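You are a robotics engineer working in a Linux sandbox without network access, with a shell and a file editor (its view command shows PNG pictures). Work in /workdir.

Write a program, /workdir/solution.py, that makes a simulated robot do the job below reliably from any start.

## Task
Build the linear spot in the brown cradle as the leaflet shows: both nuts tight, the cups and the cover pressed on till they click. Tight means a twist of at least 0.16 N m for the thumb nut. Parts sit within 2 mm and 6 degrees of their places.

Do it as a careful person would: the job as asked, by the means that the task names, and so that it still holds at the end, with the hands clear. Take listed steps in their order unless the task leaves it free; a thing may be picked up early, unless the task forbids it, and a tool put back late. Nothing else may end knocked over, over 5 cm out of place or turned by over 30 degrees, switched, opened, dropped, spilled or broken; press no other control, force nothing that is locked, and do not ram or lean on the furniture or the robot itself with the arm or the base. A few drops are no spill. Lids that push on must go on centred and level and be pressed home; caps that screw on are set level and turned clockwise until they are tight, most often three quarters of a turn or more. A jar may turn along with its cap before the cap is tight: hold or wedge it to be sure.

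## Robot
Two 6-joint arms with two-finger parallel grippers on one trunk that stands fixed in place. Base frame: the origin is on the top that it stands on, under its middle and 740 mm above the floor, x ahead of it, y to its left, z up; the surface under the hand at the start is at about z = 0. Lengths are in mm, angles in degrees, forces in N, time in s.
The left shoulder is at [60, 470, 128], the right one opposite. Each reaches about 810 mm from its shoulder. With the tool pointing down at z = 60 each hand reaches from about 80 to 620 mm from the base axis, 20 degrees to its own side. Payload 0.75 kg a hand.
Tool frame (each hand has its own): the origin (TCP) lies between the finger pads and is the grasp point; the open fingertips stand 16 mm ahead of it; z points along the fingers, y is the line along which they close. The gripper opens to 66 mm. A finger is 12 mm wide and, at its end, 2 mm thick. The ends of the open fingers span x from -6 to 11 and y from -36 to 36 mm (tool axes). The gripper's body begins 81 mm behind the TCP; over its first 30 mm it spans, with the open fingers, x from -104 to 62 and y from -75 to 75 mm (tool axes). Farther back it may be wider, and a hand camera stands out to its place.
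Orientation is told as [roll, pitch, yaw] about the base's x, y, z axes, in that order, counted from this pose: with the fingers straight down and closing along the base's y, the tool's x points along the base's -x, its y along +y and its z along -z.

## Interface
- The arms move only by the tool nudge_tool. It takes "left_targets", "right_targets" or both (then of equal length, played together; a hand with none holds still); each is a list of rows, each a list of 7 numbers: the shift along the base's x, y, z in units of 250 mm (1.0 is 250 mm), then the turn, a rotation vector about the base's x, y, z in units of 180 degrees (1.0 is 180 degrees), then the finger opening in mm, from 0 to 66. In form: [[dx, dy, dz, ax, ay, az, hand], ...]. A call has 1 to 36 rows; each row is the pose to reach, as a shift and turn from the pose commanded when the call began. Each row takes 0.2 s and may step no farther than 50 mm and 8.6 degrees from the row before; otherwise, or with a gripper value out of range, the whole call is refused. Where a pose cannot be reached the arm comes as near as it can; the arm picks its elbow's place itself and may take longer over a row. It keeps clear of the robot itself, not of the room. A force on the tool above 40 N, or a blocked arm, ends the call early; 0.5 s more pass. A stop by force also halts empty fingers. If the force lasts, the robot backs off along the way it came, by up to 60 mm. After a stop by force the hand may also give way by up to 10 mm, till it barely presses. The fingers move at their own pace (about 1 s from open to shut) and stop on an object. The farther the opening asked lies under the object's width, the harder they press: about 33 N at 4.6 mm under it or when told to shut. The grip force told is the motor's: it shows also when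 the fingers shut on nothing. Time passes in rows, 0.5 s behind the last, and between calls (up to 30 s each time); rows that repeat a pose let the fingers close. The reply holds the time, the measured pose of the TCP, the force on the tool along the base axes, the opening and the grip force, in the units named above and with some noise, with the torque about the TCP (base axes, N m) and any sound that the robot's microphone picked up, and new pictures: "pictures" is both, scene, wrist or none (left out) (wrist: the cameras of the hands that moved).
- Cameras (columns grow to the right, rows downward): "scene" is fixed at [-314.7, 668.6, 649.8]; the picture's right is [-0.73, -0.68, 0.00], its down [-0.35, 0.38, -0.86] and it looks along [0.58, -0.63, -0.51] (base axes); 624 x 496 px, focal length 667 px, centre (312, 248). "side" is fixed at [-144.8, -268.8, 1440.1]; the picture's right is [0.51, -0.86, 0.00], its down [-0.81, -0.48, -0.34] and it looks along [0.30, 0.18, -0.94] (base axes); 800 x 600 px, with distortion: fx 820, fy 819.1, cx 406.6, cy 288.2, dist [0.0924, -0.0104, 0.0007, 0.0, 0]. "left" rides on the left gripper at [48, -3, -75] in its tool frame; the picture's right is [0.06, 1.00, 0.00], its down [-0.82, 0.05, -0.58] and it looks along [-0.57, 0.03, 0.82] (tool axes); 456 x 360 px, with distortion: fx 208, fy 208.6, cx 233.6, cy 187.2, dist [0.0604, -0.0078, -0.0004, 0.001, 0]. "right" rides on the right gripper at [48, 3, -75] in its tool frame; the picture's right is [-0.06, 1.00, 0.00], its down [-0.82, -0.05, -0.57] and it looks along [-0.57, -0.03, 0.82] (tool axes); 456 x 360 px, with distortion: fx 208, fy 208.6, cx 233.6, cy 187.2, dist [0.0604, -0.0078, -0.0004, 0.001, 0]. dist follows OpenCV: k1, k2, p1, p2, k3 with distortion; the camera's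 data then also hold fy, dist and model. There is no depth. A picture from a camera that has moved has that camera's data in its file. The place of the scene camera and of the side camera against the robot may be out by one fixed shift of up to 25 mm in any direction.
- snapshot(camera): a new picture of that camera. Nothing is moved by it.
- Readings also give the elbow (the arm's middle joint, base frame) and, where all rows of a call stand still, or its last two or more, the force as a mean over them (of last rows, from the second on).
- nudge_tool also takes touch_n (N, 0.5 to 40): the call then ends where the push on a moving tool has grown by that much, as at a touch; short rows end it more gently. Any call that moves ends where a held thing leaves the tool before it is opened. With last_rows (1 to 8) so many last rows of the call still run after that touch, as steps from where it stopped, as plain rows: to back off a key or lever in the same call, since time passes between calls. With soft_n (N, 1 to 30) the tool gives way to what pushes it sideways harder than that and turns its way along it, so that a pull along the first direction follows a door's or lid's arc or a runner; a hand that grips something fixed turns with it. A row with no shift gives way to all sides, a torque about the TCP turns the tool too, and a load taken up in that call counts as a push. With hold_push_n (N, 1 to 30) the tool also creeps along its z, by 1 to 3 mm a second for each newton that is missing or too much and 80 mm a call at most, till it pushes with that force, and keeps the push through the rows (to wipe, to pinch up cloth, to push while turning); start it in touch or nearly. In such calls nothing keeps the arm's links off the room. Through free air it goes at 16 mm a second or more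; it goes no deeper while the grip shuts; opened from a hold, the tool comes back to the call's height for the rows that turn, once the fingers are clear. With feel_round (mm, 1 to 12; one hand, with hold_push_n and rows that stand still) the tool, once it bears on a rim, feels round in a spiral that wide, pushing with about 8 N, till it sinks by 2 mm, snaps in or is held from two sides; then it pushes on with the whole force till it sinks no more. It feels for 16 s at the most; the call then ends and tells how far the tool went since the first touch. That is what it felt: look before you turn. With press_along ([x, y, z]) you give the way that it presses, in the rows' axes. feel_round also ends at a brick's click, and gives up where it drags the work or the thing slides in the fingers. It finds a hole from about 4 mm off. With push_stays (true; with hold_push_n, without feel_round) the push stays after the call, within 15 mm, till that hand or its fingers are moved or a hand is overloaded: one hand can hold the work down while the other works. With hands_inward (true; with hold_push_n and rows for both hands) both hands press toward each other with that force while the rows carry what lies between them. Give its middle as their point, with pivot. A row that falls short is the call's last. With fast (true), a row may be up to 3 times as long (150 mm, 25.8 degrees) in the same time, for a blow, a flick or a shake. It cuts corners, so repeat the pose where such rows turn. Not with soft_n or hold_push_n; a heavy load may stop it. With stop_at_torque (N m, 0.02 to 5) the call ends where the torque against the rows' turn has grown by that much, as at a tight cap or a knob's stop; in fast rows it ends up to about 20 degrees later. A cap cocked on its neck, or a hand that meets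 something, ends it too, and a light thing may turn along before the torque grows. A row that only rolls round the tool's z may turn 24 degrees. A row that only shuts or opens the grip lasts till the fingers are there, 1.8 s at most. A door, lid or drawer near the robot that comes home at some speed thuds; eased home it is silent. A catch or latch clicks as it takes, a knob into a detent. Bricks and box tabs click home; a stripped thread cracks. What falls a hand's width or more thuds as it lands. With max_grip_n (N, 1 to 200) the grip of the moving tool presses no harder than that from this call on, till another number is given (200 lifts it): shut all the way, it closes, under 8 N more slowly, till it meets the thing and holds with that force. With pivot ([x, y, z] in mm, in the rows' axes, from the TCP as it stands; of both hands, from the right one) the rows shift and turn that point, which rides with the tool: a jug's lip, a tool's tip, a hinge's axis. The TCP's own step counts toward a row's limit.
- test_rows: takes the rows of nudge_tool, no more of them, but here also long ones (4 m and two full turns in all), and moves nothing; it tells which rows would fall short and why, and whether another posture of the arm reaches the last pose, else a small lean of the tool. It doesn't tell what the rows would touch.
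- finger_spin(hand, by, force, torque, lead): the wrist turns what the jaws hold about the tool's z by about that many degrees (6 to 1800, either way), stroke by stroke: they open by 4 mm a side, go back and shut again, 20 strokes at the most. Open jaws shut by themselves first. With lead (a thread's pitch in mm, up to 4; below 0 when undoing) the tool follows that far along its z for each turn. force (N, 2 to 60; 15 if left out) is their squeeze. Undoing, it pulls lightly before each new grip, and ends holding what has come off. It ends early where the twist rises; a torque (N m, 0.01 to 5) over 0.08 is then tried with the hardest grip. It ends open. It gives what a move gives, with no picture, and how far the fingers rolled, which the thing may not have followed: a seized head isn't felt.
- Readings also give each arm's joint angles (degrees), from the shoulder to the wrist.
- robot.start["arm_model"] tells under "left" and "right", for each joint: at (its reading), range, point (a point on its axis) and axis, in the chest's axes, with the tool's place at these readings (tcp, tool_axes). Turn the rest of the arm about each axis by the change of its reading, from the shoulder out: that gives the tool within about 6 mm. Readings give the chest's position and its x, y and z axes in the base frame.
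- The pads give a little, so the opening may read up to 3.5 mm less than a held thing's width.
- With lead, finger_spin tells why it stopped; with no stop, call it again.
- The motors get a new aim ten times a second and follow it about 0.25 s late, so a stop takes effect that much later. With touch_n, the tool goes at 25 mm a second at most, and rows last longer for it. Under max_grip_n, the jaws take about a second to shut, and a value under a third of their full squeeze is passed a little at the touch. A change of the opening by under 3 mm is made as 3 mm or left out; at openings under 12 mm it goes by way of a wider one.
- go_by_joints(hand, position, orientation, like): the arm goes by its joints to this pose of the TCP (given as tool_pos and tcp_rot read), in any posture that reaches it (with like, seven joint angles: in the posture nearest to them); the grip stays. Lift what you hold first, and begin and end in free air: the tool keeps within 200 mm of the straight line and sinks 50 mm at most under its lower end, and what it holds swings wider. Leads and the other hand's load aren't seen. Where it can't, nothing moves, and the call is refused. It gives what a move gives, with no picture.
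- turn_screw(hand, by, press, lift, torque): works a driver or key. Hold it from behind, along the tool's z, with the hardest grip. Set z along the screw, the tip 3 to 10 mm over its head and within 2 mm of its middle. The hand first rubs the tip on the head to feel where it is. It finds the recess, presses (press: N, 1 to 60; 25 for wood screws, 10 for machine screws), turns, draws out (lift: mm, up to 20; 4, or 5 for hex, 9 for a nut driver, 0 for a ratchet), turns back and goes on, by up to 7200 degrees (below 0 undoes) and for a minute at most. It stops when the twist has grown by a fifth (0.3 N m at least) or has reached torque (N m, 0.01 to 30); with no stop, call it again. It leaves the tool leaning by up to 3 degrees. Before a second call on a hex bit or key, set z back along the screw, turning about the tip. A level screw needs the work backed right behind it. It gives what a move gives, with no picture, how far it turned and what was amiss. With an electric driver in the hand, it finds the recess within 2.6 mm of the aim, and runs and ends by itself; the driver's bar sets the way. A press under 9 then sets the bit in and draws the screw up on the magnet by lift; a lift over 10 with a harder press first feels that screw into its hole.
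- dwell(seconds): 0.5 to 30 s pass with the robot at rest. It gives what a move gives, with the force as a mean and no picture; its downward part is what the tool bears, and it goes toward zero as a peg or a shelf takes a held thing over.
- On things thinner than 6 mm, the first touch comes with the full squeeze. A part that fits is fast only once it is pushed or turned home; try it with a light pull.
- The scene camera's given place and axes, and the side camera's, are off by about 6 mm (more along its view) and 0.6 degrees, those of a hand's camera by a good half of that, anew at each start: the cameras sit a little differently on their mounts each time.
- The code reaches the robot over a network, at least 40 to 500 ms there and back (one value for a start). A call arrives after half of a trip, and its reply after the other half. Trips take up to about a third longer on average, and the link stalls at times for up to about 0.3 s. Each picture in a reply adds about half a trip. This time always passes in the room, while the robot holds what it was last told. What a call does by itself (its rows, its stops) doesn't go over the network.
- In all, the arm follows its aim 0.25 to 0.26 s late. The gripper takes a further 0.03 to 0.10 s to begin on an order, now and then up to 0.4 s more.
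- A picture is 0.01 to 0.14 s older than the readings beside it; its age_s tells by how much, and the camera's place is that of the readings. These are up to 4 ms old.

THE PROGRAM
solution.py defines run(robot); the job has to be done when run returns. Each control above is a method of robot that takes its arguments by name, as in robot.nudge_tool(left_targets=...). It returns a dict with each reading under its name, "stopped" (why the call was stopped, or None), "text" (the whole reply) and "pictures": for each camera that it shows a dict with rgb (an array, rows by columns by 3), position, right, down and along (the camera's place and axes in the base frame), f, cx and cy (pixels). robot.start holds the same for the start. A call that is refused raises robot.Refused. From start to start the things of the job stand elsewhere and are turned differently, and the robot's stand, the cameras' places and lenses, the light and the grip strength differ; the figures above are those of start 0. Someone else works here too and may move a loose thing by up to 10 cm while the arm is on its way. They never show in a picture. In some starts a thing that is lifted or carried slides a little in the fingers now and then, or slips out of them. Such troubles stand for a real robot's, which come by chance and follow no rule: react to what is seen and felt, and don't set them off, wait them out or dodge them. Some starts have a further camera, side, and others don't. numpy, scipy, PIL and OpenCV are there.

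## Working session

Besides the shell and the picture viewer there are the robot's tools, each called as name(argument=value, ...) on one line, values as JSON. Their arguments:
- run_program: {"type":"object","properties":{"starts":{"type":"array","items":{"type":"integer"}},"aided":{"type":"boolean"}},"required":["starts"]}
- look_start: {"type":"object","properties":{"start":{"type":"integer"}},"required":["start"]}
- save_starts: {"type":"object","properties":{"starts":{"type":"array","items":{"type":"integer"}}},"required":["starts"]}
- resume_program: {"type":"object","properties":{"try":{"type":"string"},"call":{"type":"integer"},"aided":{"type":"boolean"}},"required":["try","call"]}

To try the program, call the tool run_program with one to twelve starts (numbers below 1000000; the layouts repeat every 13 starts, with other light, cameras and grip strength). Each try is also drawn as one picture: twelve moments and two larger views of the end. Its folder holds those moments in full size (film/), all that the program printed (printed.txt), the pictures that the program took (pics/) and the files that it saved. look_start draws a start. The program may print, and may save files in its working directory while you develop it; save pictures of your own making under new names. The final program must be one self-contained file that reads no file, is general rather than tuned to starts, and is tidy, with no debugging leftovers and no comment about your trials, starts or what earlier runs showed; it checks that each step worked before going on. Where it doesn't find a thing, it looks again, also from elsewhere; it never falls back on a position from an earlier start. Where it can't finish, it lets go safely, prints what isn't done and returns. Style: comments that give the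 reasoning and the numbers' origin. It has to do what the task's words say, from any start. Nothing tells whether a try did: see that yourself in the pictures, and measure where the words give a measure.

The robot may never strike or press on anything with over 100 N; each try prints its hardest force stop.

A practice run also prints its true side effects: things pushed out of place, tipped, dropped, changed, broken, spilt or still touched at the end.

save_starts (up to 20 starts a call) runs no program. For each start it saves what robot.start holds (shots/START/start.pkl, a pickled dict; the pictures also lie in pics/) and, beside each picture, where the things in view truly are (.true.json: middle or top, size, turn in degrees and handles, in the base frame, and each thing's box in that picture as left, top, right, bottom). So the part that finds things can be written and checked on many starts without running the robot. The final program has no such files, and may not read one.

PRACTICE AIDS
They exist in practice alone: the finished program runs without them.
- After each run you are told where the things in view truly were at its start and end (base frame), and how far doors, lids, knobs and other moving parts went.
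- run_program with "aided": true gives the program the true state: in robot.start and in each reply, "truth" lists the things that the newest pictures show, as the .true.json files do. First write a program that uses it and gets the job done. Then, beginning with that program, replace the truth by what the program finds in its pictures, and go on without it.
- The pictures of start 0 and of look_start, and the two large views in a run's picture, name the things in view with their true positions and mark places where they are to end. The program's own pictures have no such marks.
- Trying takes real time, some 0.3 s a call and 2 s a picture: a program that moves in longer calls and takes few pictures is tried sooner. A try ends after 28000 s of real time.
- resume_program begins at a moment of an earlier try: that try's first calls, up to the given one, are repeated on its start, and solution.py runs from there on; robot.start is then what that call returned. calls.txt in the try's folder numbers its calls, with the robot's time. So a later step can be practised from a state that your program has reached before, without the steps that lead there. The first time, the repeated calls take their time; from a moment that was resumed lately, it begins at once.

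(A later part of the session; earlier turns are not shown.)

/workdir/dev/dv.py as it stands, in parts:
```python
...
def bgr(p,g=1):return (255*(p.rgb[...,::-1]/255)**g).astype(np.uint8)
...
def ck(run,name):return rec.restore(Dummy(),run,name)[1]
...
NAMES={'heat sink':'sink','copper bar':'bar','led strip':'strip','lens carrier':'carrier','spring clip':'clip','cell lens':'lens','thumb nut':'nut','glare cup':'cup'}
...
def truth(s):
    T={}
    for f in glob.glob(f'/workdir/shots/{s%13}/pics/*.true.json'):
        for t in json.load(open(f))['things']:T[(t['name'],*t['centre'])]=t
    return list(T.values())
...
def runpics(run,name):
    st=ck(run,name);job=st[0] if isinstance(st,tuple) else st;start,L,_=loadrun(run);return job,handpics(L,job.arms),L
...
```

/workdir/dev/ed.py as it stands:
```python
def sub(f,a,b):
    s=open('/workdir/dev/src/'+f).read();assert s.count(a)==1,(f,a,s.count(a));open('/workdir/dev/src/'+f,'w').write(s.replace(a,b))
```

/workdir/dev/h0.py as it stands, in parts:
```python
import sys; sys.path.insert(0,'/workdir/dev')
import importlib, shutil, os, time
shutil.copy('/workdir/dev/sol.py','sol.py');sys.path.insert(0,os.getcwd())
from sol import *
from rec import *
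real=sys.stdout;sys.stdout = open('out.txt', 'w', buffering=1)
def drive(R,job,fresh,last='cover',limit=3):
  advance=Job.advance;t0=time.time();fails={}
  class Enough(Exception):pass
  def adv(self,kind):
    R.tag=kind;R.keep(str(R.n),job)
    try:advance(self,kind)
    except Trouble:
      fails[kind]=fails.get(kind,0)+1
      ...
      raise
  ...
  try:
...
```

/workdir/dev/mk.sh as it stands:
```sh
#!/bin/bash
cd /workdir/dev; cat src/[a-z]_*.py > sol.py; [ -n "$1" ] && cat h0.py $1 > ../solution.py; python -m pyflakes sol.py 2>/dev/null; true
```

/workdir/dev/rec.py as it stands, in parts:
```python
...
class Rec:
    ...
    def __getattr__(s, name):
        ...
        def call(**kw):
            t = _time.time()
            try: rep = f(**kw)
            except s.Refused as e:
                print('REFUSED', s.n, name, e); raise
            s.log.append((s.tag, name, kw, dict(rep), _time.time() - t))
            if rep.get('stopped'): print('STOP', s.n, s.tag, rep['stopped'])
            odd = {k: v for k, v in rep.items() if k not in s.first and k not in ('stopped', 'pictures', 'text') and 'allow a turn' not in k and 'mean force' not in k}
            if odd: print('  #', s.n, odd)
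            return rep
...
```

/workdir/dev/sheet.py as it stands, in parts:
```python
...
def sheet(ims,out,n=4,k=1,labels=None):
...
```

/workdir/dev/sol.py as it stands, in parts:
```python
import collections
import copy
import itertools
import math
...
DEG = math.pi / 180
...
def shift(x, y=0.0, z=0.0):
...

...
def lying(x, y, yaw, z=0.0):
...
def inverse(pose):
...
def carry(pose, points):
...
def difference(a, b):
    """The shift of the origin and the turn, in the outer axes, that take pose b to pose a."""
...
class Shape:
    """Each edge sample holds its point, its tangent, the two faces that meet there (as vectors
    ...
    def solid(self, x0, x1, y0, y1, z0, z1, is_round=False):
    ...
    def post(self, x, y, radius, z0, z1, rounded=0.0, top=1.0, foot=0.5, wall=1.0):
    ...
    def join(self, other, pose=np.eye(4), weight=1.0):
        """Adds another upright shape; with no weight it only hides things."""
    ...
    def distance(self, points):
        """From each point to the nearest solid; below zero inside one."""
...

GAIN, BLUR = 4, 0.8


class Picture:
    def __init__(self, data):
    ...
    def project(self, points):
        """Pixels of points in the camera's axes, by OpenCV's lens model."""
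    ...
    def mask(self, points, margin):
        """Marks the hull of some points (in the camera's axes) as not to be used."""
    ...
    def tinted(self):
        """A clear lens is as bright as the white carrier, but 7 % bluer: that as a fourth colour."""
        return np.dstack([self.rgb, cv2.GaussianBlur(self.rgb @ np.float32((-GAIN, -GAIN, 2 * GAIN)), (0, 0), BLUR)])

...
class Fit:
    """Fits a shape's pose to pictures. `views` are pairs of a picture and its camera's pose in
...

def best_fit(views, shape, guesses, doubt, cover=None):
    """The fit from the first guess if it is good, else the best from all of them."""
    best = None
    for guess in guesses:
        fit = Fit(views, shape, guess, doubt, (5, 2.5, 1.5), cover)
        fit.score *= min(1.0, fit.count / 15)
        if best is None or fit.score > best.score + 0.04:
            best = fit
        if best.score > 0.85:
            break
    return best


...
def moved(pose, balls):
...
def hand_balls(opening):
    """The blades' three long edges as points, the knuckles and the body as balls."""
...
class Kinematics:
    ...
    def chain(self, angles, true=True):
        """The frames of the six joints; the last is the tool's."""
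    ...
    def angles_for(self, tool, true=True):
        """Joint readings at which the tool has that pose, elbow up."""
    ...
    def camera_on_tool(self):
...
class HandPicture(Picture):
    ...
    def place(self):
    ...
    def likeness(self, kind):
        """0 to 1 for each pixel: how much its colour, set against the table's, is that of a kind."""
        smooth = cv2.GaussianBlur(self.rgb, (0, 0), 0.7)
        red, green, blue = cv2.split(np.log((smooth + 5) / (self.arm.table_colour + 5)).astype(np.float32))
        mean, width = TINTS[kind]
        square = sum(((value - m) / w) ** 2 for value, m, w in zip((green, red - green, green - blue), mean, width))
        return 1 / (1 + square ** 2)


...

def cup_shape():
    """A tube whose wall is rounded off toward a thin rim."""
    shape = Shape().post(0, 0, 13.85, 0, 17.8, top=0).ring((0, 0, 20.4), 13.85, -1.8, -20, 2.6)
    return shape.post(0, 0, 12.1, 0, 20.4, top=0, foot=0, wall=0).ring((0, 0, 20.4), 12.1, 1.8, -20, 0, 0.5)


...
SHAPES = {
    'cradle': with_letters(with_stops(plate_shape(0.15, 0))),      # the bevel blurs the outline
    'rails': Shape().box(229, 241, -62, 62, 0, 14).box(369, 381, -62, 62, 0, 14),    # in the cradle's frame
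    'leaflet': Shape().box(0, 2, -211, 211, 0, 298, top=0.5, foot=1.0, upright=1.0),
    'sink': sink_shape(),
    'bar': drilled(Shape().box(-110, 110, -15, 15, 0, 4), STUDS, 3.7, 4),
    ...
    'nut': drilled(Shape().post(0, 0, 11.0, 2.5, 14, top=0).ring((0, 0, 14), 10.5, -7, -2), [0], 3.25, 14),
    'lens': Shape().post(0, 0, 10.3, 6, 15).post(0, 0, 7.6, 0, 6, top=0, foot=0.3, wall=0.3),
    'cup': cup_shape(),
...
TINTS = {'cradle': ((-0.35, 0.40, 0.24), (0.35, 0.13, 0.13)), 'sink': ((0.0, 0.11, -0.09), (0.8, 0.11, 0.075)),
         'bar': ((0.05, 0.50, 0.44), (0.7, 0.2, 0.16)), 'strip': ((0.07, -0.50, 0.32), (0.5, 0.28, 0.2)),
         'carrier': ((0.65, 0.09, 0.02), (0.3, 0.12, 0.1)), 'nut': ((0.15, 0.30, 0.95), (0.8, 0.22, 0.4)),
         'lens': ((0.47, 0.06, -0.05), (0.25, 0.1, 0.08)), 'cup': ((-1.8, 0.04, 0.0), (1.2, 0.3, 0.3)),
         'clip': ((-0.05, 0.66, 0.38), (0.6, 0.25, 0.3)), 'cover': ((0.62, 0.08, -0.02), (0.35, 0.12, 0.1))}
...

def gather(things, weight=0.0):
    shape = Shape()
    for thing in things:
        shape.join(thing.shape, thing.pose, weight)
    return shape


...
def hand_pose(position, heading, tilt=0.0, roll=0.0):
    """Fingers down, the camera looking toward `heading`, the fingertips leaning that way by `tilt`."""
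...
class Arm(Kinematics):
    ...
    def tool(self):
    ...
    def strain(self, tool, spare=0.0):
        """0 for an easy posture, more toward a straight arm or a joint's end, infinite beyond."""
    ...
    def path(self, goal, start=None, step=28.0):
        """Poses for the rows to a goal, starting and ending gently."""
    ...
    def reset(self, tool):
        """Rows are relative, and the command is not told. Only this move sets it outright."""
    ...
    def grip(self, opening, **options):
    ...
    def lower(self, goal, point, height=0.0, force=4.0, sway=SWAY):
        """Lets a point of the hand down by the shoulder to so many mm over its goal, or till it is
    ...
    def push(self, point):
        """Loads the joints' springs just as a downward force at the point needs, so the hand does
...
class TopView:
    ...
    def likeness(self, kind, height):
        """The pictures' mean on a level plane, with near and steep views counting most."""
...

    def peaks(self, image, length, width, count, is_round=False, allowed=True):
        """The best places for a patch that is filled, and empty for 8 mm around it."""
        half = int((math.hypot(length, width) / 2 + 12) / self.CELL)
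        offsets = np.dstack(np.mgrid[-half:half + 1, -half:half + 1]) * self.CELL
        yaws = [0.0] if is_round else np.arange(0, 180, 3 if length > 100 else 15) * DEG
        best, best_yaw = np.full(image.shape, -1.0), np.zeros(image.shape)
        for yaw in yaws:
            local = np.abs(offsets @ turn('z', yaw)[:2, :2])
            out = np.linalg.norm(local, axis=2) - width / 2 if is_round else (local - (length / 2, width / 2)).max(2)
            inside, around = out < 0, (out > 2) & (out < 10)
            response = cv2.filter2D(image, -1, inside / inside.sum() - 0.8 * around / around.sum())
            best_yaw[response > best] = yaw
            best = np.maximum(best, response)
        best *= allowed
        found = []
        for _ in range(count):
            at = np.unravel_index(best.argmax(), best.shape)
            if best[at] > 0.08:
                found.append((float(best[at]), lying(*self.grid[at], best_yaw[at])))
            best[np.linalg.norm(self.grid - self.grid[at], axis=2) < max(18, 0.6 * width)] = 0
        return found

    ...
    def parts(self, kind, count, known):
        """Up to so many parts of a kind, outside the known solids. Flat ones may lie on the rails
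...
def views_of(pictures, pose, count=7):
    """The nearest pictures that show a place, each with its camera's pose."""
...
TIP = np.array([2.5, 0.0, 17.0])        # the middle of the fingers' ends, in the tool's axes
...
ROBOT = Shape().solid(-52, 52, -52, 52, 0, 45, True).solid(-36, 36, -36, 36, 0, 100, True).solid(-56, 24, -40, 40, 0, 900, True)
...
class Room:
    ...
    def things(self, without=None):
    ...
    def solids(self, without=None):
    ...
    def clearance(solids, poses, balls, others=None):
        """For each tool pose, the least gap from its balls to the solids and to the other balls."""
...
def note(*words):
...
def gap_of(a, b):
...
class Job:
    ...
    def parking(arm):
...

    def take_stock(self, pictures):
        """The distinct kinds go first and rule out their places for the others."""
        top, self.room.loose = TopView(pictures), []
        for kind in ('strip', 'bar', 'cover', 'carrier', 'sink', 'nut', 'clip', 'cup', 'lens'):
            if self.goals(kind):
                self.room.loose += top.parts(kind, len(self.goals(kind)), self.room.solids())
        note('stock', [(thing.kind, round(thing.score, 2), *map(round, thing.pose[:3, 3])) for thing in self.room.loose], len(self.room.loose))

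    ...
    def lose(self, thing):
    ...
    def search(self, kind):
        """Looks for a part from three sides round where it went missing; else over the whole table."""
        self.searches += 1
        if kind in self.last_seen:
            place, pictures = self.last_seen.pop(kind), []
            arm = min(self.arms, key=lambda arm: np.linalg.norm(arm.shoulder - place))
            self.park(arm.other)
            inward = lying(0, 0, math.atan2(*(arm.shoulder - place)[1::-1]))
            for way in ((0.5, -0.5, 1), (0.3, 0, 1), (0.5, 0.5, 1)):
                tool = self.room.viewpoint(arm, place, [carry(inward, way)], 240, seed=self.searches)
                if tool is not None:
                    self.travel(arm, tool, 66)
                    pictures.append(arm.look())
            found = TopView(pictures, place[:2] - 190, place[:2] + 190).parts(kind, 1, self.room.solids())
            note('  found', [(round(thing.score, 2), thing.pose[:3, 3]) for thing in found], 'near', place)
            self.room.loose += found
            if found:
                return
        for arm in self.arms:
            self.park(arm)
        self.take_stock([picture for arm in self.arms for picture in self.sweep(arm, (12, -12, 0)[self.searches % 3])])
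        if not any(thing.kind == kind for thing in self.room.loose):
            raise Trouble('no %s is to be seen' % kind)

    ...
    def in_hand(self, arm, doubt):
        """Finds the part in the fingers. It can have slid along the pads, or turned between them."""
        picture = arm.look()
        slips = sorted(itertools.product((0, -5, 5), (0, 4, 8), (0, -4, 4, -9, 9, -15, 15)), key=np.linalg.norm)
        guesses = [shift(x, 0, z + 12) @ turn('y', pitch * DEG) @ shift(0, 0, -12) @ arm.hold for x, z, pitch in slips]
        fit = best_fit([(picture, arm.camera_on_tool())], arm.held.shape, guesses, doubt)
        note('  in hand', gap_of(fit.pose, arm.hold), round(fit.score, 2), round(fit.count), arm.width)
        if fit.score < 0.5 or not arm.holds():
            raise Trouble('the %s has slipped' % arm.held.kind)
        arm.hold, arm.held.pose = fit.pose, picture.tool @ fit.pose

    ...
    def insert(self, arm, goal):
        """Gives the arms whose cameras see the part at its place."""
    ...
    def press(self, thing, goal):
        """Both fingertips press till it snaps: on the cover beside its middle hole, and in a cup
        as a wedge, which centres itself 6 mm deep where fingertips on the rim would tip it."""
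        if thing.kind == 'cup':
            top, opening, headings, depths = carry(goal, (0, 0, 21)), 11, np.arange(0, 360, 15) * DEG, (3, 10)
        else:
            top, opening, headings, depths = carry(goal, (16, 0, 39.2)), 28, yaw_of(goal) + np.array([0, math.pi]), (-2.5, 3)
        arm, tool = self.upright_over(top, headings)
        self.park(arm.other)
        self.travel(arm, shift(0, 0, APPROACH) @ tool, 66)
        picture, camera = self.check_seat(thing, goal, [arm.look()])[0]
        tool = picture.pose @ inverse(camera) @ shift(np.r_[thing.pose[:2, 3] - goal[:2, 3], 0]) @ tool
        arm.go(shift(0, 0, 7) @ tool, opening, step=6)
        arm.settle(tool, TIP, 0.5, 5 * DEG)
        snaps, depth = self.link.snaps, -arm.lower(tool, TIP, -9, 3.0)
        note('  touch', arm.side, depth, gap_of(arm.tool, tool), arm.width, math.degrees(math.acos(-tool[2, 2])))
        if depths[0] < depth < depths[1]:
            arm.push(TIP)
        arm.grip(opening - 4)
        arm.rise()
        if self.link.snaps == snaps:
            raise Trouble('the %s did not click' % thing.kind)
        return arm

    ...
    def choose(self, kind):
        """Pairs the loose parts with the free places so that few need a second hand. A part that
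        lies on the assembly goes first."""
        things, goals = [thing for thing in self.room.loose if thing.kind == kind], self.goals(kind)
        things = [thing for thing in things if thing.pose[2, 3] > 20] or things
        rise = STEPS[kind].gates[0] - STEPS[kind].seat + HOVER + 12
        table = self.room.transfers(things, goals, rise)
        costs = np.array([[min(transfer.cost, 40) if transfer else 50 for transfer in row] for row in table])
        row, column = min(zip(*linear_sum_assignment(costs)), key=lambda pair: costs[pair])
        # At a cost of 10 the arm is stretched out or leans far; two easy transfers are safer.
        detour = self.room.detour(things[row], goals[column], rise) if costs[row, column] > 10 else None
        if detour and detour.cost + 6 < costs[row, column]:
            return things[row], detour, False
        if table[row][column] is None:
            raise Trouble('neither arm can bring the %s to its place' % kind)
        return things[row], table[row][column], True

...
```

```bash
cd /workdir/dev; cat t18.py; echo ----; cat lv.py; echo ----; cat t21.py; echo ---; cat t14.py; echo; cat t10.py; ls ../runs | tail -20; df -h /workdir | tail -1
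```

```text
from lv import *
D=pickle.load(open('seat.pkl','rb'))
def mk(r=10.3,ro=0.3,h=15,clear=True):
    sh=Shape().post(0,0,r,6,h,ro,foot=1).post(0,0,7.6,0,6,.3,top=0,foot=.3,wall=.3);sh.is_clear=clear;return sh
res=[]
for name,sh,g,b in(('old',SHAPES['lens'],0,1),('g4',mk(),4,.8),('g8',mk(),8,1.),('g8r',mk(10.2,1),8,1.)):
    sol.GAIN,sol.BLUR=g,b;out=[]
    for s,cov,P,v in D:
        f=best_fit([v],sh,[P],spread(1,1.5),cov);out.append('%5.2f %5.1f %4.1f %4.1f'%(f.score,*gap_of(f.pose,P)[:3]))
    res.append(out)
for d,*r in zip(D,*res):print(d[0],d[3][0].call,' | '.join(r))
----
from dv import *
def load(s):
    E,fixed,built,P,cks=pickle.load(open(f'/workdir/dev/lens{s}.pkl','rb'));V=[]
    for t in fixed+built:t.shape=SHAPES[t.kind]
    for call,tag,side,rgb,pose,tool,clear,focal,centre,dist,w,tc in P:
        p=HandPicture.__new__(HandPicture);p.__dict__.update(call=call,tag=tag,side=side,rgb=rgb.astype(np.float32),pose=pose,tool=tool,clear=clear,focal=focal,centre=centre,dist=dist,w=w,height=360,width=456);V.append(p)
    job=Job.__new__(Job);job.room=Room([]);job.room.fixed,job.room.built=fixed,built
    return job,V,cks
import sol
sol.note=lambda *a:None
----
from dv import *
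job,V,L=runpics('040_start27','98');V=[v for v in V if v.call<=98]
for t in job.room.things():t.shape=SHAPES[t.kind]
top=TopView(V);job.room.loose=[t for t in job.room.loose if t.kind in('strip','bar','cover')];known=job.room.solids()
im=top.likeness('carrier',8)
for colour,pose in top.peaks(im,220,32,9):
    t=top.fitted('carrier',pose,known);print(round(colour,2),pose[:2,3],round(yaw_of(pose)/DEG),'dist',known.distance(carry(pose,(0,0,4.8))).round(1),t.score.round(2),t.pose[:3,3])
ps=[p for p,_ in views_of(V,lying(607,379,0),3)]
sheet([cv2.cvtColor((im[::-1,::-1]*255).astype(np.uint8),8)]+[bgr(p) for p in ps]+[bgr(v) for v in runpics('040_start27','98')[1] if v.call in(233,234)],'v/a.png',3,1)
---
from dv import *
run,ckn,a,b=sys.argv[1],sys.argv[2],int(sys.argv[3]),int(sys.argv[4])
job,V,L=runpics(run,ckn)
car=job.room.built[-1] if job.room.built else job.room.fixed[0]
side=sys.argv[5];arm=job.arms[side=='right']
C=job.cradle
for i in range(a-1,b):
    t,n,kw,r,dt=L[i];T=inverse(C)@arm.chain(arm.read_angles(r))[-1]
    rows=kw.get(side+'_targets') or []
    print(i+1,n[:5],len(rows),'t %.1f'%r['t'],'tip',carry(T,TIP),'head %.0f'%(yaw_of(T)/DEG),'tilt %.0f'%(math.acos(-T[2,2])/DEG),'w',r[side+'_grip_width'],'F',r[side+'_wrist_force'],r.get('heard') or '','real %.1f'%dt)

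# offline: plan all layouts from the truth
from dv import *
import time
cals=pickle.load(open('cal12.pkl','rb'))
for s in range(13):
    job=ck('039_start20','82');t0=time.process_time()
    for a in job.arms:a.errors[:]=0
    C=cals[s if s<12 else 9][1];C=getattr(C,'pose',C)
    job.room.fixed[0].pose=job.room.fixed[2].pose=C
    job.room.fixed[1].pose=shift(200)@job.room.fixed[1].pose
    job.room.loose=[Thing(*topose(t)) for t in truth(s) if t['name'] in NAMES or 'cover' in t['name']]
    out=[]
    for kind in STEPS:
        while job.goals(kind) and any(t.kind==kind for t in job.room.loose):
            try:thing,tr,direct=job.choose(kind)
            except Trouble as e:out.append(str(e));break
            out.append('%s%s%s%.0f'%(kind,'' if direct else '~',tr.arm.side[0].upper(),tr.cost))
            thing.pose=tr.goal
            if direct:job.room.loose.remove(thing);job.room.built.append(thing)
    print(s,len(job.room.built),round(time.process_time()-t0),' '.join(out))
033_start0
034_start0
035_start0
036_start0
037_start0
038_start0
039_start15
039_start20
040_start27
040_start28
040_start29
040_start30
040_start31
040_start32
040_start33
040_start34
040_start35
040_start36
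040_start37
040_start38
/dev/vda        252G  7.0G   75G   9% /
```

```bash
cd /workdir/dev; cp -r src old/src_ctx8a; cat > /tmp/e.py <<'EOF'
import sys; sys.path.insert(0,'/workdir/dev')
from ed import sub
sub('b_vision.py','''GAIN, BLUR = 4, 0.8


''','')
sub('b_vision.py',"np.float32((-GAIN, -GAIN, 2 * GAIN)), (0, 0), BLUR)","np.float32((-8, -8, 16)), (0, 0), 1.0)")
sub('d_parts.py','''def cup_shape():''','''def lens_shape():
    shape = Shape().post(0, 0, 10.3, 6, 15, 0.3, foot=1).post(0, 0, 7.6, 0, 6, 0.3, top=0, foot=0.3, wall=0.3)
    shape.is_clear = True
    return shape


def cup_shape():''')
sub('d_parts.py',"Shape().post(0, 0, 10.3, 6, 15).post(0, 0, 7.6, 0, 6, top=0, foot=0.3, wall=0.3),","lens_shape(),")
sub('d_parts.py','''def gather(things, weight=0.0):
    shape = Shape()
    for thing in things:
        shape.join(thing.shape, thing.pose, weight)
''','''def gather(things, weight=0.0):
    """Some things as one shape. The lenses' edges are too faint to count among the others."""
    shape = Shape()
    for thing in things:
        shape.join(thing.shape, thing.pose, weight * (not thing.shape.is_clear))
''')
sub('b_vision.py','''def best_fit(views, shape, guesses, doubt, cover=None):
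    """The fit from the first guess if it is good, else the best from all of them."""
    best = None
    for guess in guesses:
        fit = Fit(views, shape, guess, doubt, (5, 2.5, 1.5), cover)
        fit.score *= min(1.0, fit.count / 15)
        if best is None or fit.score > best.score + 0.04:
            best = fit
        if best.score > 0.85:
            break
    return best''','''def best_fit(views, shape, guesses, doubt, cover=None, good=0.85, lead=0.04):
    """Fits from one guess after another till the score is good. A later one has to lead to win."""
    best = None
    for guess in guesses:
        fit = Fit(views, shape, guess, doubt, (5, 2.5, 1.5), cover)
        fit.score *= min(1.0, fit.count / 15)
        if best is None or fit.score > best.score + lead:
            best = fit
        if best.score > good:
            break
    return best''')
EOF
python /tmp/e.py; ./mk.sh
cat > t22.py <<'EOF'
# in-hand fits of all parts in batch 040: score from the nominal guess, old and new lens shapes
from dv import *
import sol,re
sol.note=lambda *a:None
for s in map(int,sys.argv[1:]):
    run=f'040_start{s}';job,V,L=runpics(run,'98');V=[v for v in V if v.call<=98]
    for t in job.room.things():t.shape=SHAPES[t.kind]
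    old=[t for t in job.room.loose if t.kind=='lens'];job.room.loose=[t for t in job.room.loose if t.kind!='lens']
    new=TopView(V).parts('lens',7,job.room.solids())
    print(s,'old',[round(t.score,2) for t in old],'new',[(round(t.score,2),round(min(np.linalg.norm(t.pose[:3,3]-o.pose[:3,3]) for o in old),1)) for t in new],flush=True)
EOF
(python t22.py 27 28 29 30 31 32 > /tmp/a.txt &  python t22.py 33 34 35 36 37 38 > /tmp/b.txt; wait); cat /tmp/a.txt /tmp/b.txt
```

```text
27 old [0.91, 0.9, 0.82] new [(0.97, 0.2), (0.95, 0.2), (0.92, 0.2), (0.96, 354.5)]
28 old [0.92, 0.91, 0.91, 0.9, 0.89] new [(0.96, 0.3), (0.94, 0.2), (0.92, 0.2), (0.91, 0.3), (0.88, 0.3)]
29 old [0.94, 0.94, 0.94, 0.93, 0.91] new [(0.99, 0.3), (0.97, 0.2), (0.96, 0.2), (0.96, 0.1), (0.94, 0.0)]
30 old [0.92, 0.91, 0.9, 0.87, 0.85] new [(0.95, 0.2), (0.95, 0.1), (0.93, 0.2), (0.89, 0.2), (0.88, 0.1)]
31 old [0.97, 0.96, 0.95, 0.94, 0.93] new [(0.99, 0.2), (0.98, 0.4), (0.97, 0.3), (0.95, 0.2), (0.9, 0.3)]
32 old [0.95, 0.93, 0.92, 0.91, 0.91] new [(0.99, 0.3), (0.98, 0.1), (0.96, 0.3), (0.95, 0.2), (0.92, 0.1)]
33 old [0.95, 0.94, 0.92, 0.89, 0.88] new [(0.98, 0.2), (0.95, 0.3), (0.94, 0.2), (0.92, 0.2), (0.9, 0.3)]
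34 old [0.95, 0.94, 0.93, 0.93, 0.92] new [(0.97, 0.1), (0.96, 0.1), (0.96, 0.2), (0.96, 0.1), (0.94, 0.2)]
35 old [0.94, 0.94, 0.93, 0.89, 0.87] new [(0.97, 0.2), (0.95, 0.2), (0.95, 0.1), (0.92, 0.1), (0.91, 0.1)]
36 old [0.92, 0.91, 0.9, 0.87, 0.85] new [(0.95, 0.3), (0.95, 0.1), (0.95, 0.1), (0.93, 0.2), (0.91, 0.2)]
37 old [0.91, 0.91, 0.91, 0.86, 0.84] new [(0.96, 0.2), (0.95, 0.2), (0.95, 0.3), (0.94, 0.1), (0.91, 0.2)]
38 old [0.92, 0.91, 0.89, 0.87, 0.86] new [(0.96, 0.2), (0.95, 0.2), (0.94, 0.1), (0.93, 0.3), (0.87, 0.2)]
```

```bash
cd /workdir/dev; cat > t23.py <<'EOF'
from dv import *
for s in range(27,39):
    job=ck(f'040_start{s}','98');print(s,[a.table_colour for a in job.arms])
job,V,L=runpics('040_start27','98');V=[v for v in V if v.call<=98]
T=[t for t in truth(27) if t['name'] in('cell lens','lens carrier')]
ims=[]
for t in T:
    P=lying(*t['centre'][:2],0,10);p=views_of(V,P,3)[0][0];c=p.project(carry(inverse(p.pose),P[:3,3]));print(t['name'],t['centre'],p.arm.side,p.rgb[int(c[1]),int(c[0])],[round(float(p.likeness(k)[int(c[1]),int(c[0])]),2) for k in('lens','carrier')])
    ims.append(cv2.resize(cv2.getRectSubPix(bgr(p),(120,100),tuple(map(float,c))),None,fx=3,fy=3))
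sheet(ims,'v/a.png',3,1)
EOF
python t23.py
```

```text
27 [array([165., 187., 192.], dtype=float32), array([127., 146., 151.], dtype=float32)]
28 [array([102., 115., 115.], dtype=float32), array([ 93., 102., 102.], dtype=float32)]
29 [array([113., 130., 125.], dtype=float32), array([103., 117., 111.], dtype=float32)]
30 [array([106., 113., 105.], dtype=float32), array([104., 108., 101.], dtype=float32)]
31 [array([ 98., 108., 108.], dtype=float32), array([105., 120., 122.], dtype=float32)]
32 [array([120., 130., 122.], dtype=float32), array([109., 123., 122.], dtype=float32)]
33 [array([114., 128., 126.], dtype=float32), array([81., 91., 94.], dtype=float32)]
34 [array([111., 116., 106.], dtype=float32), array([ 91., 103., 100.], dtype=float32)]
35 [array([111., 136., 138.], dtype=float32), array([ 93., 110., 109.], dtype=float32)]
36 [array([128., 143., 140.], dtype=float32), array([114., 128., 123.], dtype=float32)]
37 [array([85., 97., 93.], dtype=float32), array([ 96., 106., 102.], dtype=float32)]
38 [array([114., 122., 118.], dtype=float32), array([ 94., 102.,  99.], dtype=float32)]
lens carrier [607.0, 379.0, 4.0] left [201. 201. 204.] [0.05, 0.05]
cell lens [233.0, 182.0, 8.0] left [254. 255. 255.] [0.26, 0.33]
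cell lens [507.0, -7.0, 8.0] right [203. 210. 225.] [0.85, 0.39]
cell lens [283.0, -288.0, 8.0] right [228. 234. 248.] [0.9, 0.72]
```

View /workdir/dev/v/a.png

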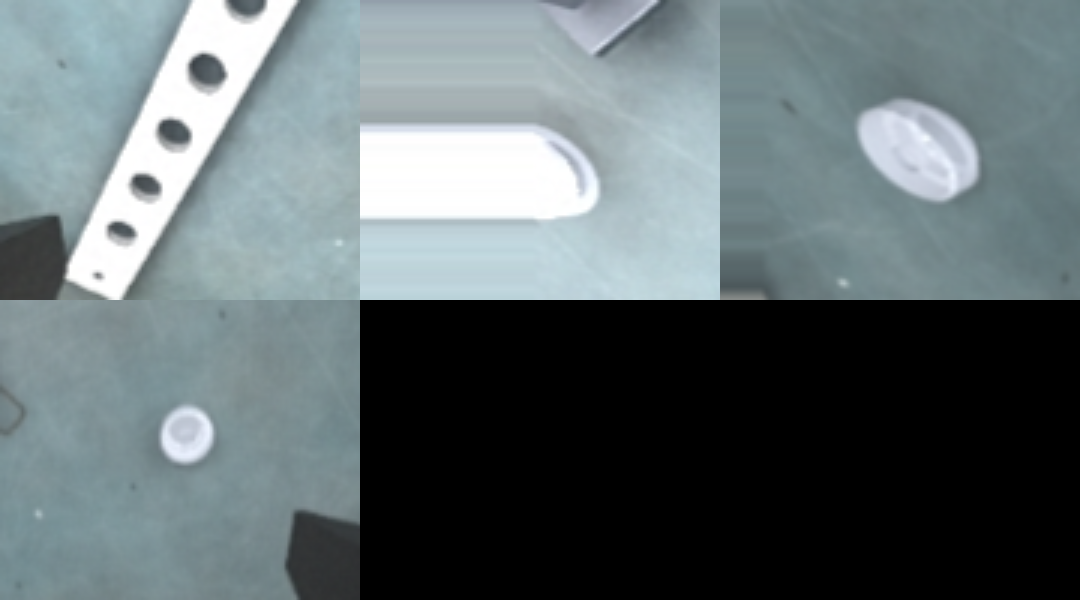

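```bash
cd /workdir/dev; cat > /tmp/e.py <<'EOF'
import sys; sys.path.insert(0,'/workdir/dev')
from ed import sub
sub('c_arm.py','''        """0 to 1 for each pixel: how much its colour, set against the table's, is that of a kind."""
        smooth = cv2.GaussianBlur(self.rgb, (0, 0), 0.7)
        red, green, blue = cv2.split(np.log((smooth + 5) / (self.arm.table_colour + 5)).astype(np.float32))
        mean, width = TINTS[kind]
''','''        """0 to 1 for each pixel: how much its colour, set against the table's, is that of a kind.
        A channel that is burnt out may be as bright as the kind needs."""
        smooth, (mean, width) = cv2.GaussianBlur(self.rgb, (0, 0), 0.7), TINTS[kind]
        colour = np.log((smooth + 5) / (self.arm.table_colour + 5))
        colour = np.where(smooth > 245, np.maximum(colour, mean[0] + np.array([mean[1], 0, -mean[2]])), colour)
        red, green, blue = cv2.split(colour.astype(np.float32))
''')
sub('g_find.py','''count, is_round=False, allowed=True):''','''count, is_round=False):''')
sub('g_find.py','''        best *= allowed
''','')
sub('i_job.py','''    def take_stock(self, pictures):
        """The distinct kinds go first and rule out their places for the others."""
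        top, self.room.loose = TopView(pictures), []
''','''    def without_leaflet(self, pictures):
        """Its white and its drawings would pass for parts."""
        board = [(0, y, z) for y in np.linspace(-211, 211, 30) for z in np.linspace(0, 298, 20)]
        for picture in pictures:
            picture.mask(carry(inverse(picture.pose) @ self.room.fixed[1].pose, board), 3)
        return pictures

    def take_stock(self, pictures):
        """The distinct kinds go first and rule out their places for the others."""
        top, self.room.loose = TopView(self.without_leaflet(pictures)), []
''')
sub('i_job.py','found = TopView(pictures, place[:2] - 190, place[:2] + 190).parts(kind, 1, self.room.solids())','''top = TopView(self.without_leaflet(pictures), place[:2] - 190, place[:2] + 190)
            found = top.parts(kind, 1, self.room.solids())''')
sub('i_job.py','''        if table[row][column] is None:
''','''        if table[row][column] is None:
            self.lose(things[row])
''')
sub('i_job.py','''        fit = best_fit([(picture, arm.camera_on_tool())], arm.held.shape, guesses, doubt)
''','''        fit = best_fit([(picture, arm.camera_on_tool())], arm.held.shape, guesses, doubt, good=0.7, lead=0.15)
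''')
sub('i_job.py','''        snaps, depth = self.link.snaps, -arm.lower(tool, TIP, -9, 3.0)
        note('  touch', arm.side, depth, gap_of(arm.tool, tool), arm.width, math.degrees(math.acos(-tool[2, 2])))
        if depths[0] < depth < depths[1]:
            arm.push(TIP)
        arm.grip(opening - 4)
''','''        snaps = self.link.snaps
        with contextlib.suppress(Trouble):
            depth = -arm.lower(tool, TIP, -9, 3.0)
            note('  touch', arm.side, depth, gap_of(arm.tool, tool), arm.width, math.degrees(math.acos(-tool[2, 2])))
            if depths[0] < depth < depths[1]:
                arm.push(TIP)
        # Also after a stop the wedge is drawn together, or it would take the cup along.
        arm.grip(opening - 4)
''')
sub('a_geom.py','import copy\n','import contextlib\nimport copy\n')
EOF
python /tmp/e.py; ./mk.sh
cat > t24.py <<'EOF'
from dv import *
import sol,time
for s in map(int,sys.argv[1:]):
    job,V,L=runpics(f'040_start{s}','98');V=[v for v in V if v.call<=98]
    for t in job.room.things():t.shape=SHAPES[t.kind]
    old=job.room.loose;sol.note=lambda *a:None;t0=time.process_time()
    job.take_stock(V);new=job.room.loose
    d=lambda t,L:min([np.linalg.norm(t.pose[:3,3]-o.pose[:3,3]) for o in L if o.kind==t.kind] or [999])
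    print(s,len(old),len(new),'min score %.2f'%min(t.score for t in new),'new:',[(t.kind,t.pose[:3,3].round(),round(t.score,2)) for t in new if d(t,old)>3],'gone:',[(t.kind,t.pose[:3,3].round()) for t in old if d(t,new)>3],round(time.process_time()-t0),flush=True)
EOF
(python t24.py 27 28 29 30 31 32 > /tmp/a.txt &  python t24.py 33 34 35 36 37 38 > /tmp/b.txt; wait); cat /tmp/a.txt /tmp/b.txt; grep -h "in hand" ../runs/040_start3*/out.txt | awk '{print $(NF-2)}' | sort | uniq -c | head -30 | tr '\n' ' '
```

```text
27 17 19 min score 0.79 new: [('carrier', array([602., 377.,  -0.]), 0.98), ('lens', array([227., 180.,   0.]), 0.98), ('lens', array([141., 147.,   0.]), 0.97)] gone: [('carrier', array([590., -89.,   7.]))] 45
28 19 19 min score 0.88 new: [('carrier', array([257.,  -2.,   0.]), 0.95)] gone: [('carrier', array([595., -69.,   5.]))] 45
29 19 19 min score 0.85 new: [] gone: [] 45
30 19 19 min score 0.87 new: [] gone: [] 41
31 18 19 min score 0.89 new: [('cover', array([ 589., -381.,    0.]), 0.97)] gone: [] 39
32 19 19 min score 0.92 new: [] gone: [] 39
33 19 19 min score 0.90 new: [] gone: [] 46
34 19 19 min score 0.89 new: [] gone: [] 47
35 19 19 min score 0.80 new: [] gone: [] 45
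36 19 19 min score 0.87 new: [] gone: [] 40
37 19 19 min score 0.83 new: [] gone: [] 38
38 19 19 min score 0.71 new: [] gone: [] 40
      1 0.47       1 0.57       1 0.62       4 0.66       1 0.67       3 0.68       1 0.71       1 0.72       5 0.73       1 0.74       3 0.75       2 0.76       3 0.77       2 0.78       2 0.79       3 0.8       5 0.81       3 0.82       9 0.83       9 0.84       7 0.85      13 0.86      10 0.87      10 0.88      16 0.89      11 0.9      17 0.91      18 0.92       9 0.93       8 0.94 
```

```bash
cd /workdir/dev; sed -i "s/k not in ('stopped', 'pictures', 'text')/k not in ('stopped', 'pictures', 'text', 'truth')/" rec.py
grep -h "robot's body" ../runs/040_*/out.txt | head -5
cat > y3.py <<'EOF'
def run(robot):
  job=Job(robot);res=[]
  for arm in job.arms:arm.reset(job.parking(arm))
  def test(arm,tool):
    aim=arm.chain(arm.angles_for(tool,False),False)[-1]
    rows=[[*difference(shift(0,0,z)@aim,arm.aim)/np.repeat((250,math.pi),3),30] for z in (150,0)]
    r=robot.test_rows(**{arm.side+'_targets':np.array(rows).tolist()})
    return {k:v for k,v in r.items() if k not in robot.start and k not in('text','stopped')},r['text']
  arm=job.arms[1]
  for rad in (130,145,160,175,190,210):
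    for tilt in (-19,-3,13):
      for head in (0,45,90,180):
        az=40*DEG;tool=hand_pose((*(arm.shoulder[:2]+rad*np.array([math.cos(az),math.sin(az)])),24),az+head*DEG,tilt*DEG)
        if arm.strain(tool,2)==math.inf:continue
        d,t=test(arm,tool);print('base',rad,tilt,head,t[:300].replace('\n',' | '))
  for x,y in((86,-21),(109,21),(100,-60),(130,0)):
    for tilt in (-3,13,29):
      for head in (-90,-45,0,45,90):
        az=math.atan2(y+470,x-60);tool=hand_pose((x,y,22),az+head*DEG,tilt*DEG)
        if arm.strain(tool,2)==math.inf:continue
        d,t=test(arm,tool);print('mast',x,y,tilt,head,Room.clearance(ROBOT,[tool],hand_balls(30)).round(),t[:300].replace('\n',' | '))
EOF
./mk.sh y3.py
```

```text
  # 905 {'right hand out of reach, approached as far as the arm can': "row 2 (row 2: the arm would meet the robot's body; short by 3.0 mm and 0.0 degrees)"}
  # 912 {'right hand out of reach, approached as far as the arm can': "row 2 (row 2: the arm would meet the robot's body; short by 6.0 mm and 0.0 degrees)"}
  # 919 {'right hand out of reach, approached as far as the arm can': "row 2 (row 2: the arm would meet the robot's body; short by 5.0 mm and 0.0 degrees)"}
  # 926 {'right hand out of reach, approached as far as the arm can': "row 2 (row 2: the arm would meet the robot's body; short by 5.0 mm and 0.0 degrees)"}
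```

run_program(starts=[0])

```text
start 0: the program ran to its end; ended at 12 s after 116 calls; force stops 0; side effects: none; picture: runs/041_start0/film.png
truly, at the start (base frame, mm): heat sink middle [77.0, 219.0, 27.0], turned 77.0 degrees; copper bar middle [220.0, 327.0, 2.0], turned -98.0 degrees; led strip middle [362.0, 295.0, 15.0], turned -90.0 degrees; lens carrier middle [450.0, 237.0, 4.0], turned 155.0 degrees; spring clip middle [563.0, -363.0, 8.0], turned 99.0 degrees; spring clip middle [292.0, -386.0, 8.0], turned -79.0 degrees; cell lens middle [113.0, -3.0, 8.0], turned -161.0 degrees; cell lens middle [256.0, -12.0, 8.0], turned -151.0 degrees; cell lens middle [467.0, -465.0, 8.0], turned 14.0 degrees; cell lens middle [462.0, 24.0, 8.0], turned -163.0 degrees; thumb nut middle [268.0, 160.0, 7.0], turned 98.0 degrees; thumb nut middle [434.0, 72.0, 7.0], turned 114.0 degrees; glare cup middle [491.0, -43.0, 10.0], turned -69.0 degrees; glare cup middle [385.0, -164.0, 10.0], turned -94.0 degrees; glare cup middle [219.0, -342.0, 10.0], turned 174.0 degrees; glare cup middle [325.0, -279.0, 10.0], turned 169.0 degrees
truly, at the end (base frame, mm): heat sink middle [77.0, 219.0, 27.0], turned 77.0 degrees; copper bar middle [220.0, 327.0, 2.0], turned -98.0 degrees; led strip middle [362.0, 295.0, 15.0], turned -90.0 degrees; lens carrier middle [450.0, 237.0, 4.0], turned 155.0 degrees; spring clip middle [563.0, -363.0, 8.0], turned 99.0 degrees; spring clip middle [292.0, -386.0, 8.0], turned -79.0 degrees; cell lens middle [113.0, -3.0, 8.0], turned -161.0 degrees; cell lens middle [256.0, -12.0, 8.0], turned -151.0 degrees; cell lens middle [467.0, -465.0, 8.0], turned 14.0 degrees; cell lens middle [462.0, 24.0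, 8.0], turned -163.0 degrees; thumb nut middle [268.0, 160.0, 7.0], turned 98.0 degrees; thumb nut middle [434.0, 72.0, 7.0], turned 114.0 degrees; glare cup middle [491.0, -43.0, 10.0], turned -69.0 degrees; glare cup middle [385.0, -164.0, 10.0], turned -94.0 degrees; glare cup middle [219.0, -342.0, 10.0], turned 174.0 degrees; glare cup middle [325.0, -279.0, 10.0], turned 169.0 degrees
```

```bash
cd /workdir/dev; head -3 ../runs/041_start0/out.txt; grep -v "All\|all .* can" ../runs/041_start0/out.txt | cut -c1-190 | head -50; wc -l ../runs/041_start0/out.txt
```

```text
base 130 -19 0 every row is in reach
base 130 -19 45 right hand would fall short: row 2 (row 2: the arm would meet the robot's body; short by 77.0 mm and 0.0 degrees; no clear posture reaches the last pose from here)
base 130 -19 90 right hand would fall short: row 2 (row 2: the arm would meet the robot's body; short by 76.0 mm and 0.0 degrees; no clear posture reaches the last pose from here)
base 130 -19 0 every row is in reach
base 130 -19 45 right hand would fall short: row 2 (row 2: the arm would meet the robot's body; short by 77.0 mm and 0.0 degrees; no clear posture reaches the last pose from here)
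base 130 -19 90 right hand would fall short: row 2 (row 2: the arm would meet the robot's body; short by 76.0 mm and 0.0 degrees; no clear posture reaches the last pose from here)
base 130 -3 0 right hand would fall short: row 2 (row 2: the arm would meet the robot's body; short by 15.0 mm and 0.0 degrees; no clear posture reaches the last pose from here; it does with
base 130 -3 45 right hand would fall short: row 2 (row 2: the arm would meet the robot's body; short by 79.0 mm and 0.0 degrees; no clear posture reaches the last pose from here)
base 130 -3 90 right hand would fall short: row 2 (row 2: the arm would meet the robot's body; short by 77.0 mm and 0.0 degrees; no clear posture reaches the last pose from here)
base 130 13 0 right hand would fall short: row 2 (row 2: the arm would meet the robot's body; short by 41.0 mm and 0.0 degrees; no clear posture reaches the last pose from here; it does with
base 130 13 45 right hand would fall short: row 2 (row 2: the arm would meet the robot's body; short by 80.0 mm and 0.0 degrees; no clear posture reaches the last pose from here)
base 130 13 90 right hand would fall short: row 2 (row 2: the arm would meet the robot's body; short by 79.0 mm and 0.0 degrees; no clear posture reaches the last pose from here)
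base 145 -19 0 every row is in reach
base 145 -19 45 right hand would fall short: row 2 (row 2: the arm would meet the robot's body; short by 73.0 mm and 0.0 degrees; no clear posture reaches the last pose from here; it does wi
base 145 -19 90 right hand would fall short: row 2 (row 2: the arm would meet the robot's body; short by 76.0 mm and 0.0 degrees; no clear posture reaches the last pose from here)
base 145 -3 0 every row is in reach
base 145 -3 45 right hand would fall short: row 2 (row 2: the arm would meet the robot's body; short by 76.0 mm and 0.0 degrees; no clear posture reaches the last pose from here)
base 145 -3 90 right hand would fall short: row 2 (row 2: the arm would meet the robot's body; short by 77.0 mm and 0.0 degrees; no clear posture reaches the last pose from here)
base 145 13 0 right hand would fall short: row 2 (row 2: the arm would meet the robot's body; short by 19.0 mm and 0.0 degrees; no clear posture reaches the last pose from here; it does with
base 145 13 45 right hand would fall short: row 2 (row 2: the arm would meet the robot's body; short by 70.0 mm and 0.0 degrees; no clear posture reaches the last pose from here)
base 145 13 90 right hand would fall short: row 2 (row 2: the arm would meet the robot's body; short by 79.0 mm and 0.0 degrees; no clear posture reaches the last pose from here)
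base 160 -19 0 every row is in reach
base 160 -19 45 every row is in reach
base 160 -19 90 right hand would fall short: row 2 (row 2: the arm would meet the robot's body; short by 55.0 mm and 0.0 degrees; no clear posture reaches the last pose from here; it does wi
base 160 -3 0 every row is in reach
base 160 -3 45 right hand would fall short: row 2 (row 2: the arm would meet the robot's body; short by 27.0 mm and 0.0 degrees; no clear posture reaches the last pose from here; it does wit
base 160 -3 90 right hand would fall short: row 2 (row 2: the arm would meet the robot's body; short by 55.0 mm and 0.0 degrees; no clear posture reaches the last pose from here; it does wit
base 160 13 0 right hand would fall short: row 2 (row 2: the arm would meet the robot's body; short by 4.0 mm and 0.0 degrees; no clear posture reaches the last pose from here; it does with 
base 160 13 45 right hand would fall short: row 2 (row 2: the arm would meet the robot's body; short by 46.0 mm and 0.0 degrees; no clear posture reaches the last pose from here; it does wit
base 160 13 90 right hand would fall short: row 2 (row 2: the arm would meet the robot's body; short by 56.0 mm and 0.0 degrees; no clear posture reaches the last pose from here; it does wit
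base 175 -19 0 every row is in reach
base 175 -19 45 every row is in reach
base 175 -19 90 right hand would fall short: row 2 (row 2: the arm would meet the robot's body; short by 8.0 mm and 0.0 degrees; no clear posture reaches the last pose from here; it does wit
base 175 -3 0 every row is in reach
base 175 -3 45 every row is in reach
base 175 -3 90 right hand would fall short: row 2 (row 2: the arm would meet the robot's body; short by 5.0 mm and 0.0 degrees; no clear posture reaches the last pose from here; it does with
base 175 13 0 right hand would fall short: row 2 (row 2: the arm would meet the robot's body; short by 4.0 mm and 0.0 degrees; no clear posture reaches the last pose from here; it does with 
base 175 13 45 right hand would fall short: row 2 (row 2: the arm would meet the robot's body; short by 26.0 mm and 0.0 degrees; no clear posture reaches the last pose from here; it does wit
base 175 13 90 right hand would fall short: row 2 (row 2: the arm would meet the robot's body; short by 5.0 mm and 0.0 degrees; no clear posture reaches the last pose from here; it does with
base 190 -19 0 every row is in reach
base 190 -19 45 every row is in reach
base 190 -19 90 every row is in reach
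base 190 -3 0 every row is in reach
base 190 -3 45 every row is in reach
base 190 -3 90 every row is in reach
base 190 13 0 every row is in reach
base 190 13 45 every row is in reach
base 190 13 90 every row is in reach
base 210 -19 0 every row is in reach
base 210 -19 45 every row is in reach
base 210 -19 90 every row is in reach
base 210 -3 0 every row is in reach
base 210 -3 45 every row is in reach
114 ../runs/041_start0/out.txt
```

```bash
cd /workdir/dev; grep "^mast" ../runs/041_start0/out.txt | sed 's/right hand would fall short: row 2 (row 2: //; s/every row is in reach/ok/; s/the arm would meet the robot.s body; /BODY /' | cut -c1-60 | paste - - | column -t -s$'\t'
cat > t25.py <<'EOF'
from dv import *
job=ck('040_start29','98');arm=job.arms[1];arm.errors[:]=0
B=Shape()
for _y in (-470, 470):B.solid(-40, 160, _y - 100, _y + 100, 0, 22, True).solid(-20, 140, _y - 80, _y + 80, 0, 200, True)
rows=[]
for l in open('../runs/041_start0/out.txt'):
    w=l.split()
    if w[0]!='base':continue
    rad,tilt,head=map(int,w[1:4]);az=40*DEG;tool=hand_pose((*(arm.shoulder[:2]+rad*np.array([math.cos(az),math.sin(az)])),24),az+head*DEG,tilt*DEG)
    b=hand_balls(30);b=b[b[:,3]>0];m=moved(tool,b);g=B.distance(m[:,:3])-m[:,3]
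    rows.append((round(g.min()),rad,tilt,head,int(g.argmin()),'ok' if 'every' in l else l.split('short by')[1][:5]))
print(*sorted(rows),sep=' ')
EOF
python t25.py
python - <<'EOF'
import sys;sys.path.insert(0,'/workdir/dev')
from dv import *
for s in range(13):
    print(s,[(NAMES.get(t['name'],'cover'),round(min(math.hypot(t['centre'][0]-60,abs(t['centre'][1])-470),999))) for t in truth(s) if math.hypot(t['centre'][0]-60,abs(t['centre'][1])-470)<215])
EOF
```

```text
(-34, 130, 13, 0, 5, ' 41.0') (-29, 130, -3, 90, 4, ' 77.0') (-27, 130, 13, 45, 4, ' 80.0') (-26, 130, 13, 90, 4, ' 79.0') (-23, 130, -19, 90, 4, ' 76.0') (-21, 145, 13, 0, 10, ' 19.0') (-14, 145, -3, 90, 4, ' 77.0') (-12, 145, 13, 45, 4, ' 70.0') (-11, 145, 13, 90, 4, ' 79.0') (-9, 130, -3, 0, 5, ' 15.0') (-9, 145, -19, 90, 4, ' 76.0') (-7, 160, 13, 0, 10, ' 4.0 ') (-2, 130, -3, 45, 4, ' 79.0') (1, 160, -3, 90, 4, ' 55.0') (3, 160, 13, 45, 4, ' 46.0') (3, 160, 13, 90, 4, ' 56.0') (6, 145, -3, 0, 5, 'ok') (6, 160, -19, 90, 4, ' 55.0') (8, 175, 13, 0, 10, ' 4.0 ') (12, 145, -3, 45, 4, ' 76.0') (16, 175, -3, 90, 4, ' 5.0 ') (17, 175, 13, 45, 4, ' 26.0') (18, 130, -19, 0, 5, 'ok') (18, 175, 13, 90, 4, ' 5.0 ') (20, 130, -19, 45, 0, ' 77.0') (20, 175, -19, 90, 4, ' 8.0 ') (21, 160, -3, 0, 5, 'ok') (23, 190, 13, 0, 10, 'ok') (26, 160, -3, 45, 4, ' 27.0') (31, 190, -3, 90, 4, 'ok') (32, 190, 13, 45, 4, 'ok') (33, 145, -19, 0, 5, 'ok') (33, 190, 13, 90, 4, 'ok') (34, 145, -19, 45, 0, ' 73.0') (35, 190, -19, 90, 4, 'ok') (36, 175, -3, 0, 5, 'ok') (40, 175, -3, 45, 4, 'ok') (43, 210, 13, 0, 10, 'ok') (48, 160, -19, 0, 5, 'ok') (48, 160, -19, 45, 0, 'ok') (51, 190, -3, 0, 5, 'ok') (51, 210, -3, 90, 4, 'ok') (52, 210, 13, 45, 4, 'ok') (53, 210, 13, 90, 4, 'ok') (54, 210, -19, 90, 4, 'ok') (55, 190, -3, 45, 4, 'ok')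 (63, 175, -19, 0, 5, 'ok') (63, 175, -19, 45, 0, 'ok') (71, 210, -3, 0, 5, 'ok') (74, 210, -3, 45, 4, 'ok') (75, 190, -19, 45, 0, 'ok') (78, 190, -19, 0, 5, 'ok') (92, 210, -19, 45, 0, 'ok') (98, 210, -19, 0, 5, 'ok')
0 [('bar', 215), ('cup', 204)]
1 [('cup', 157)]
2 [('sink', 197), ('lens', 169), ('cup', 203)]
3 [('sink', 189), ('cup', 194)]
4 [('sink', 214), ('clip', 214)]
5 [('cup', 149)]
6 []
7 [('lens', 158)]
8 [('cup', 186)]
9 [('sink', 167), ('lens', 214)]
10 [('clip', 206)]
11 [('clip', 169), ('nut', 164)]
12 [('sink', 157), ('clip', 176)]bash: column: command not found
```

```bash
cd /workdir/dev; grep "^mast" ../runs/041_start0/out.txt | sed 's/right hand would fall short: row 2 (row 2: //; s/every row is in reach/ok/; s/the arm would meet the robot.s body; short by/BODY /; s/mast //' | cut -c1-40 | tr '\n' ';'
```

```text
86 -21 -3 -90 [2.] ok;86 -21 -3 -45 [3.] BODY  35.0 mm and 0.0;86 -21 -3 0 [-15.] BODY  43.0 mm and 0.0;86 -21 -3 45 [-10.] ok;86 -21 -3 90 [-46.] BODY  124.0 mm and 0;86 -21 13 -90 [-23.] BODY  39.0 mm and 0;86 -21 13 -45 [-16.] BODY  45.0 mm and 0;86 -21 13 0 [-4.] BODY  42.0 mm and 0.0 ;86 -21 13 45 [-1.] ok;86 -21 13 90 [-17.] ok;86 -21 29 -90 [-66.] BODY  114.0 mm and ;86 -21 29 -45 [-32.] BODY  83.0 mm and 0;86 -21 29 0 [7.] BODY  43.0 mm and 0.0 d;86 -21 29 45 [20.] ok;86 -21 29 90 [17.] ok;109 21 -3 -90 [22.] ok;109 21 -3 -45 [26.] ok;109 21 -3 0 [9.] ok;109 21 -3 45 [9.] ok;109 21 -3 90 [-20.] BODY  37.0 mm and 0.;109 21 13 -90 [-3.] ok;109 21 13 -45 [7.] ok;109 21 13 0 [-1.] BODY  5.0 mm and 0.0 d;109 21 13 45 [26.] ok;109 21 13 90 [7.] ok;109 21 29 -90 [-40.] BODY  28.0 mm and 0;109 21 29 -45 [-20.] BODY  5.0 mm and 0.;109 21 29 0 [-5.] BODY  12.0 mm and 0.0 ;109 21 29 45 [32.] ok;109 21 29 90 [41.] ok;100 -60 -3 -90 [30.] ok;100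 -60 -3 -45 [15.] ok;100 -60 -3 0 [12.] ok;100 -60 -3 45 [-8.] ok;100 -60 -3 90 [-10.] ok;100 -60 13 -90 [7.] ok;100 -60 13 -45 [3.] ok;100 -60 13 0 [29.] ok;100 -60 13 45 [15.] ok;100 -60 13 90 [14.] ok;100 -60 29 -90 [-28.] ok;100 -60 29 -45 [-3.] BODY  6.0 mm and 0.;100 -60 29 0 [35.] ok;100 -60 29 45 [45.] ok;100 -60 29 90 [45.] ok;130 0 -3 -90 [38.] ok;130 0 -3 -45 [47.] ok;130 0 -3 0 [22.] ok;130 0 -3 45 [30.] ok;130 0 -3 90 [-6.] ok;130 0 13 -90 [12.] ok;130 0 13 -45 [26.] ok;130 0 13 0 [17.] ok;130 0 13 45 [45.] ok;130 0 13 90 [24.] ok;130 0 29 -90 [-28.] ok;130 0 29 -45 [0.] ok;130 0 29 0 [19.] ok;130 0 29 45 [54.] ok;130 0 29 90 [59.] ok;
```

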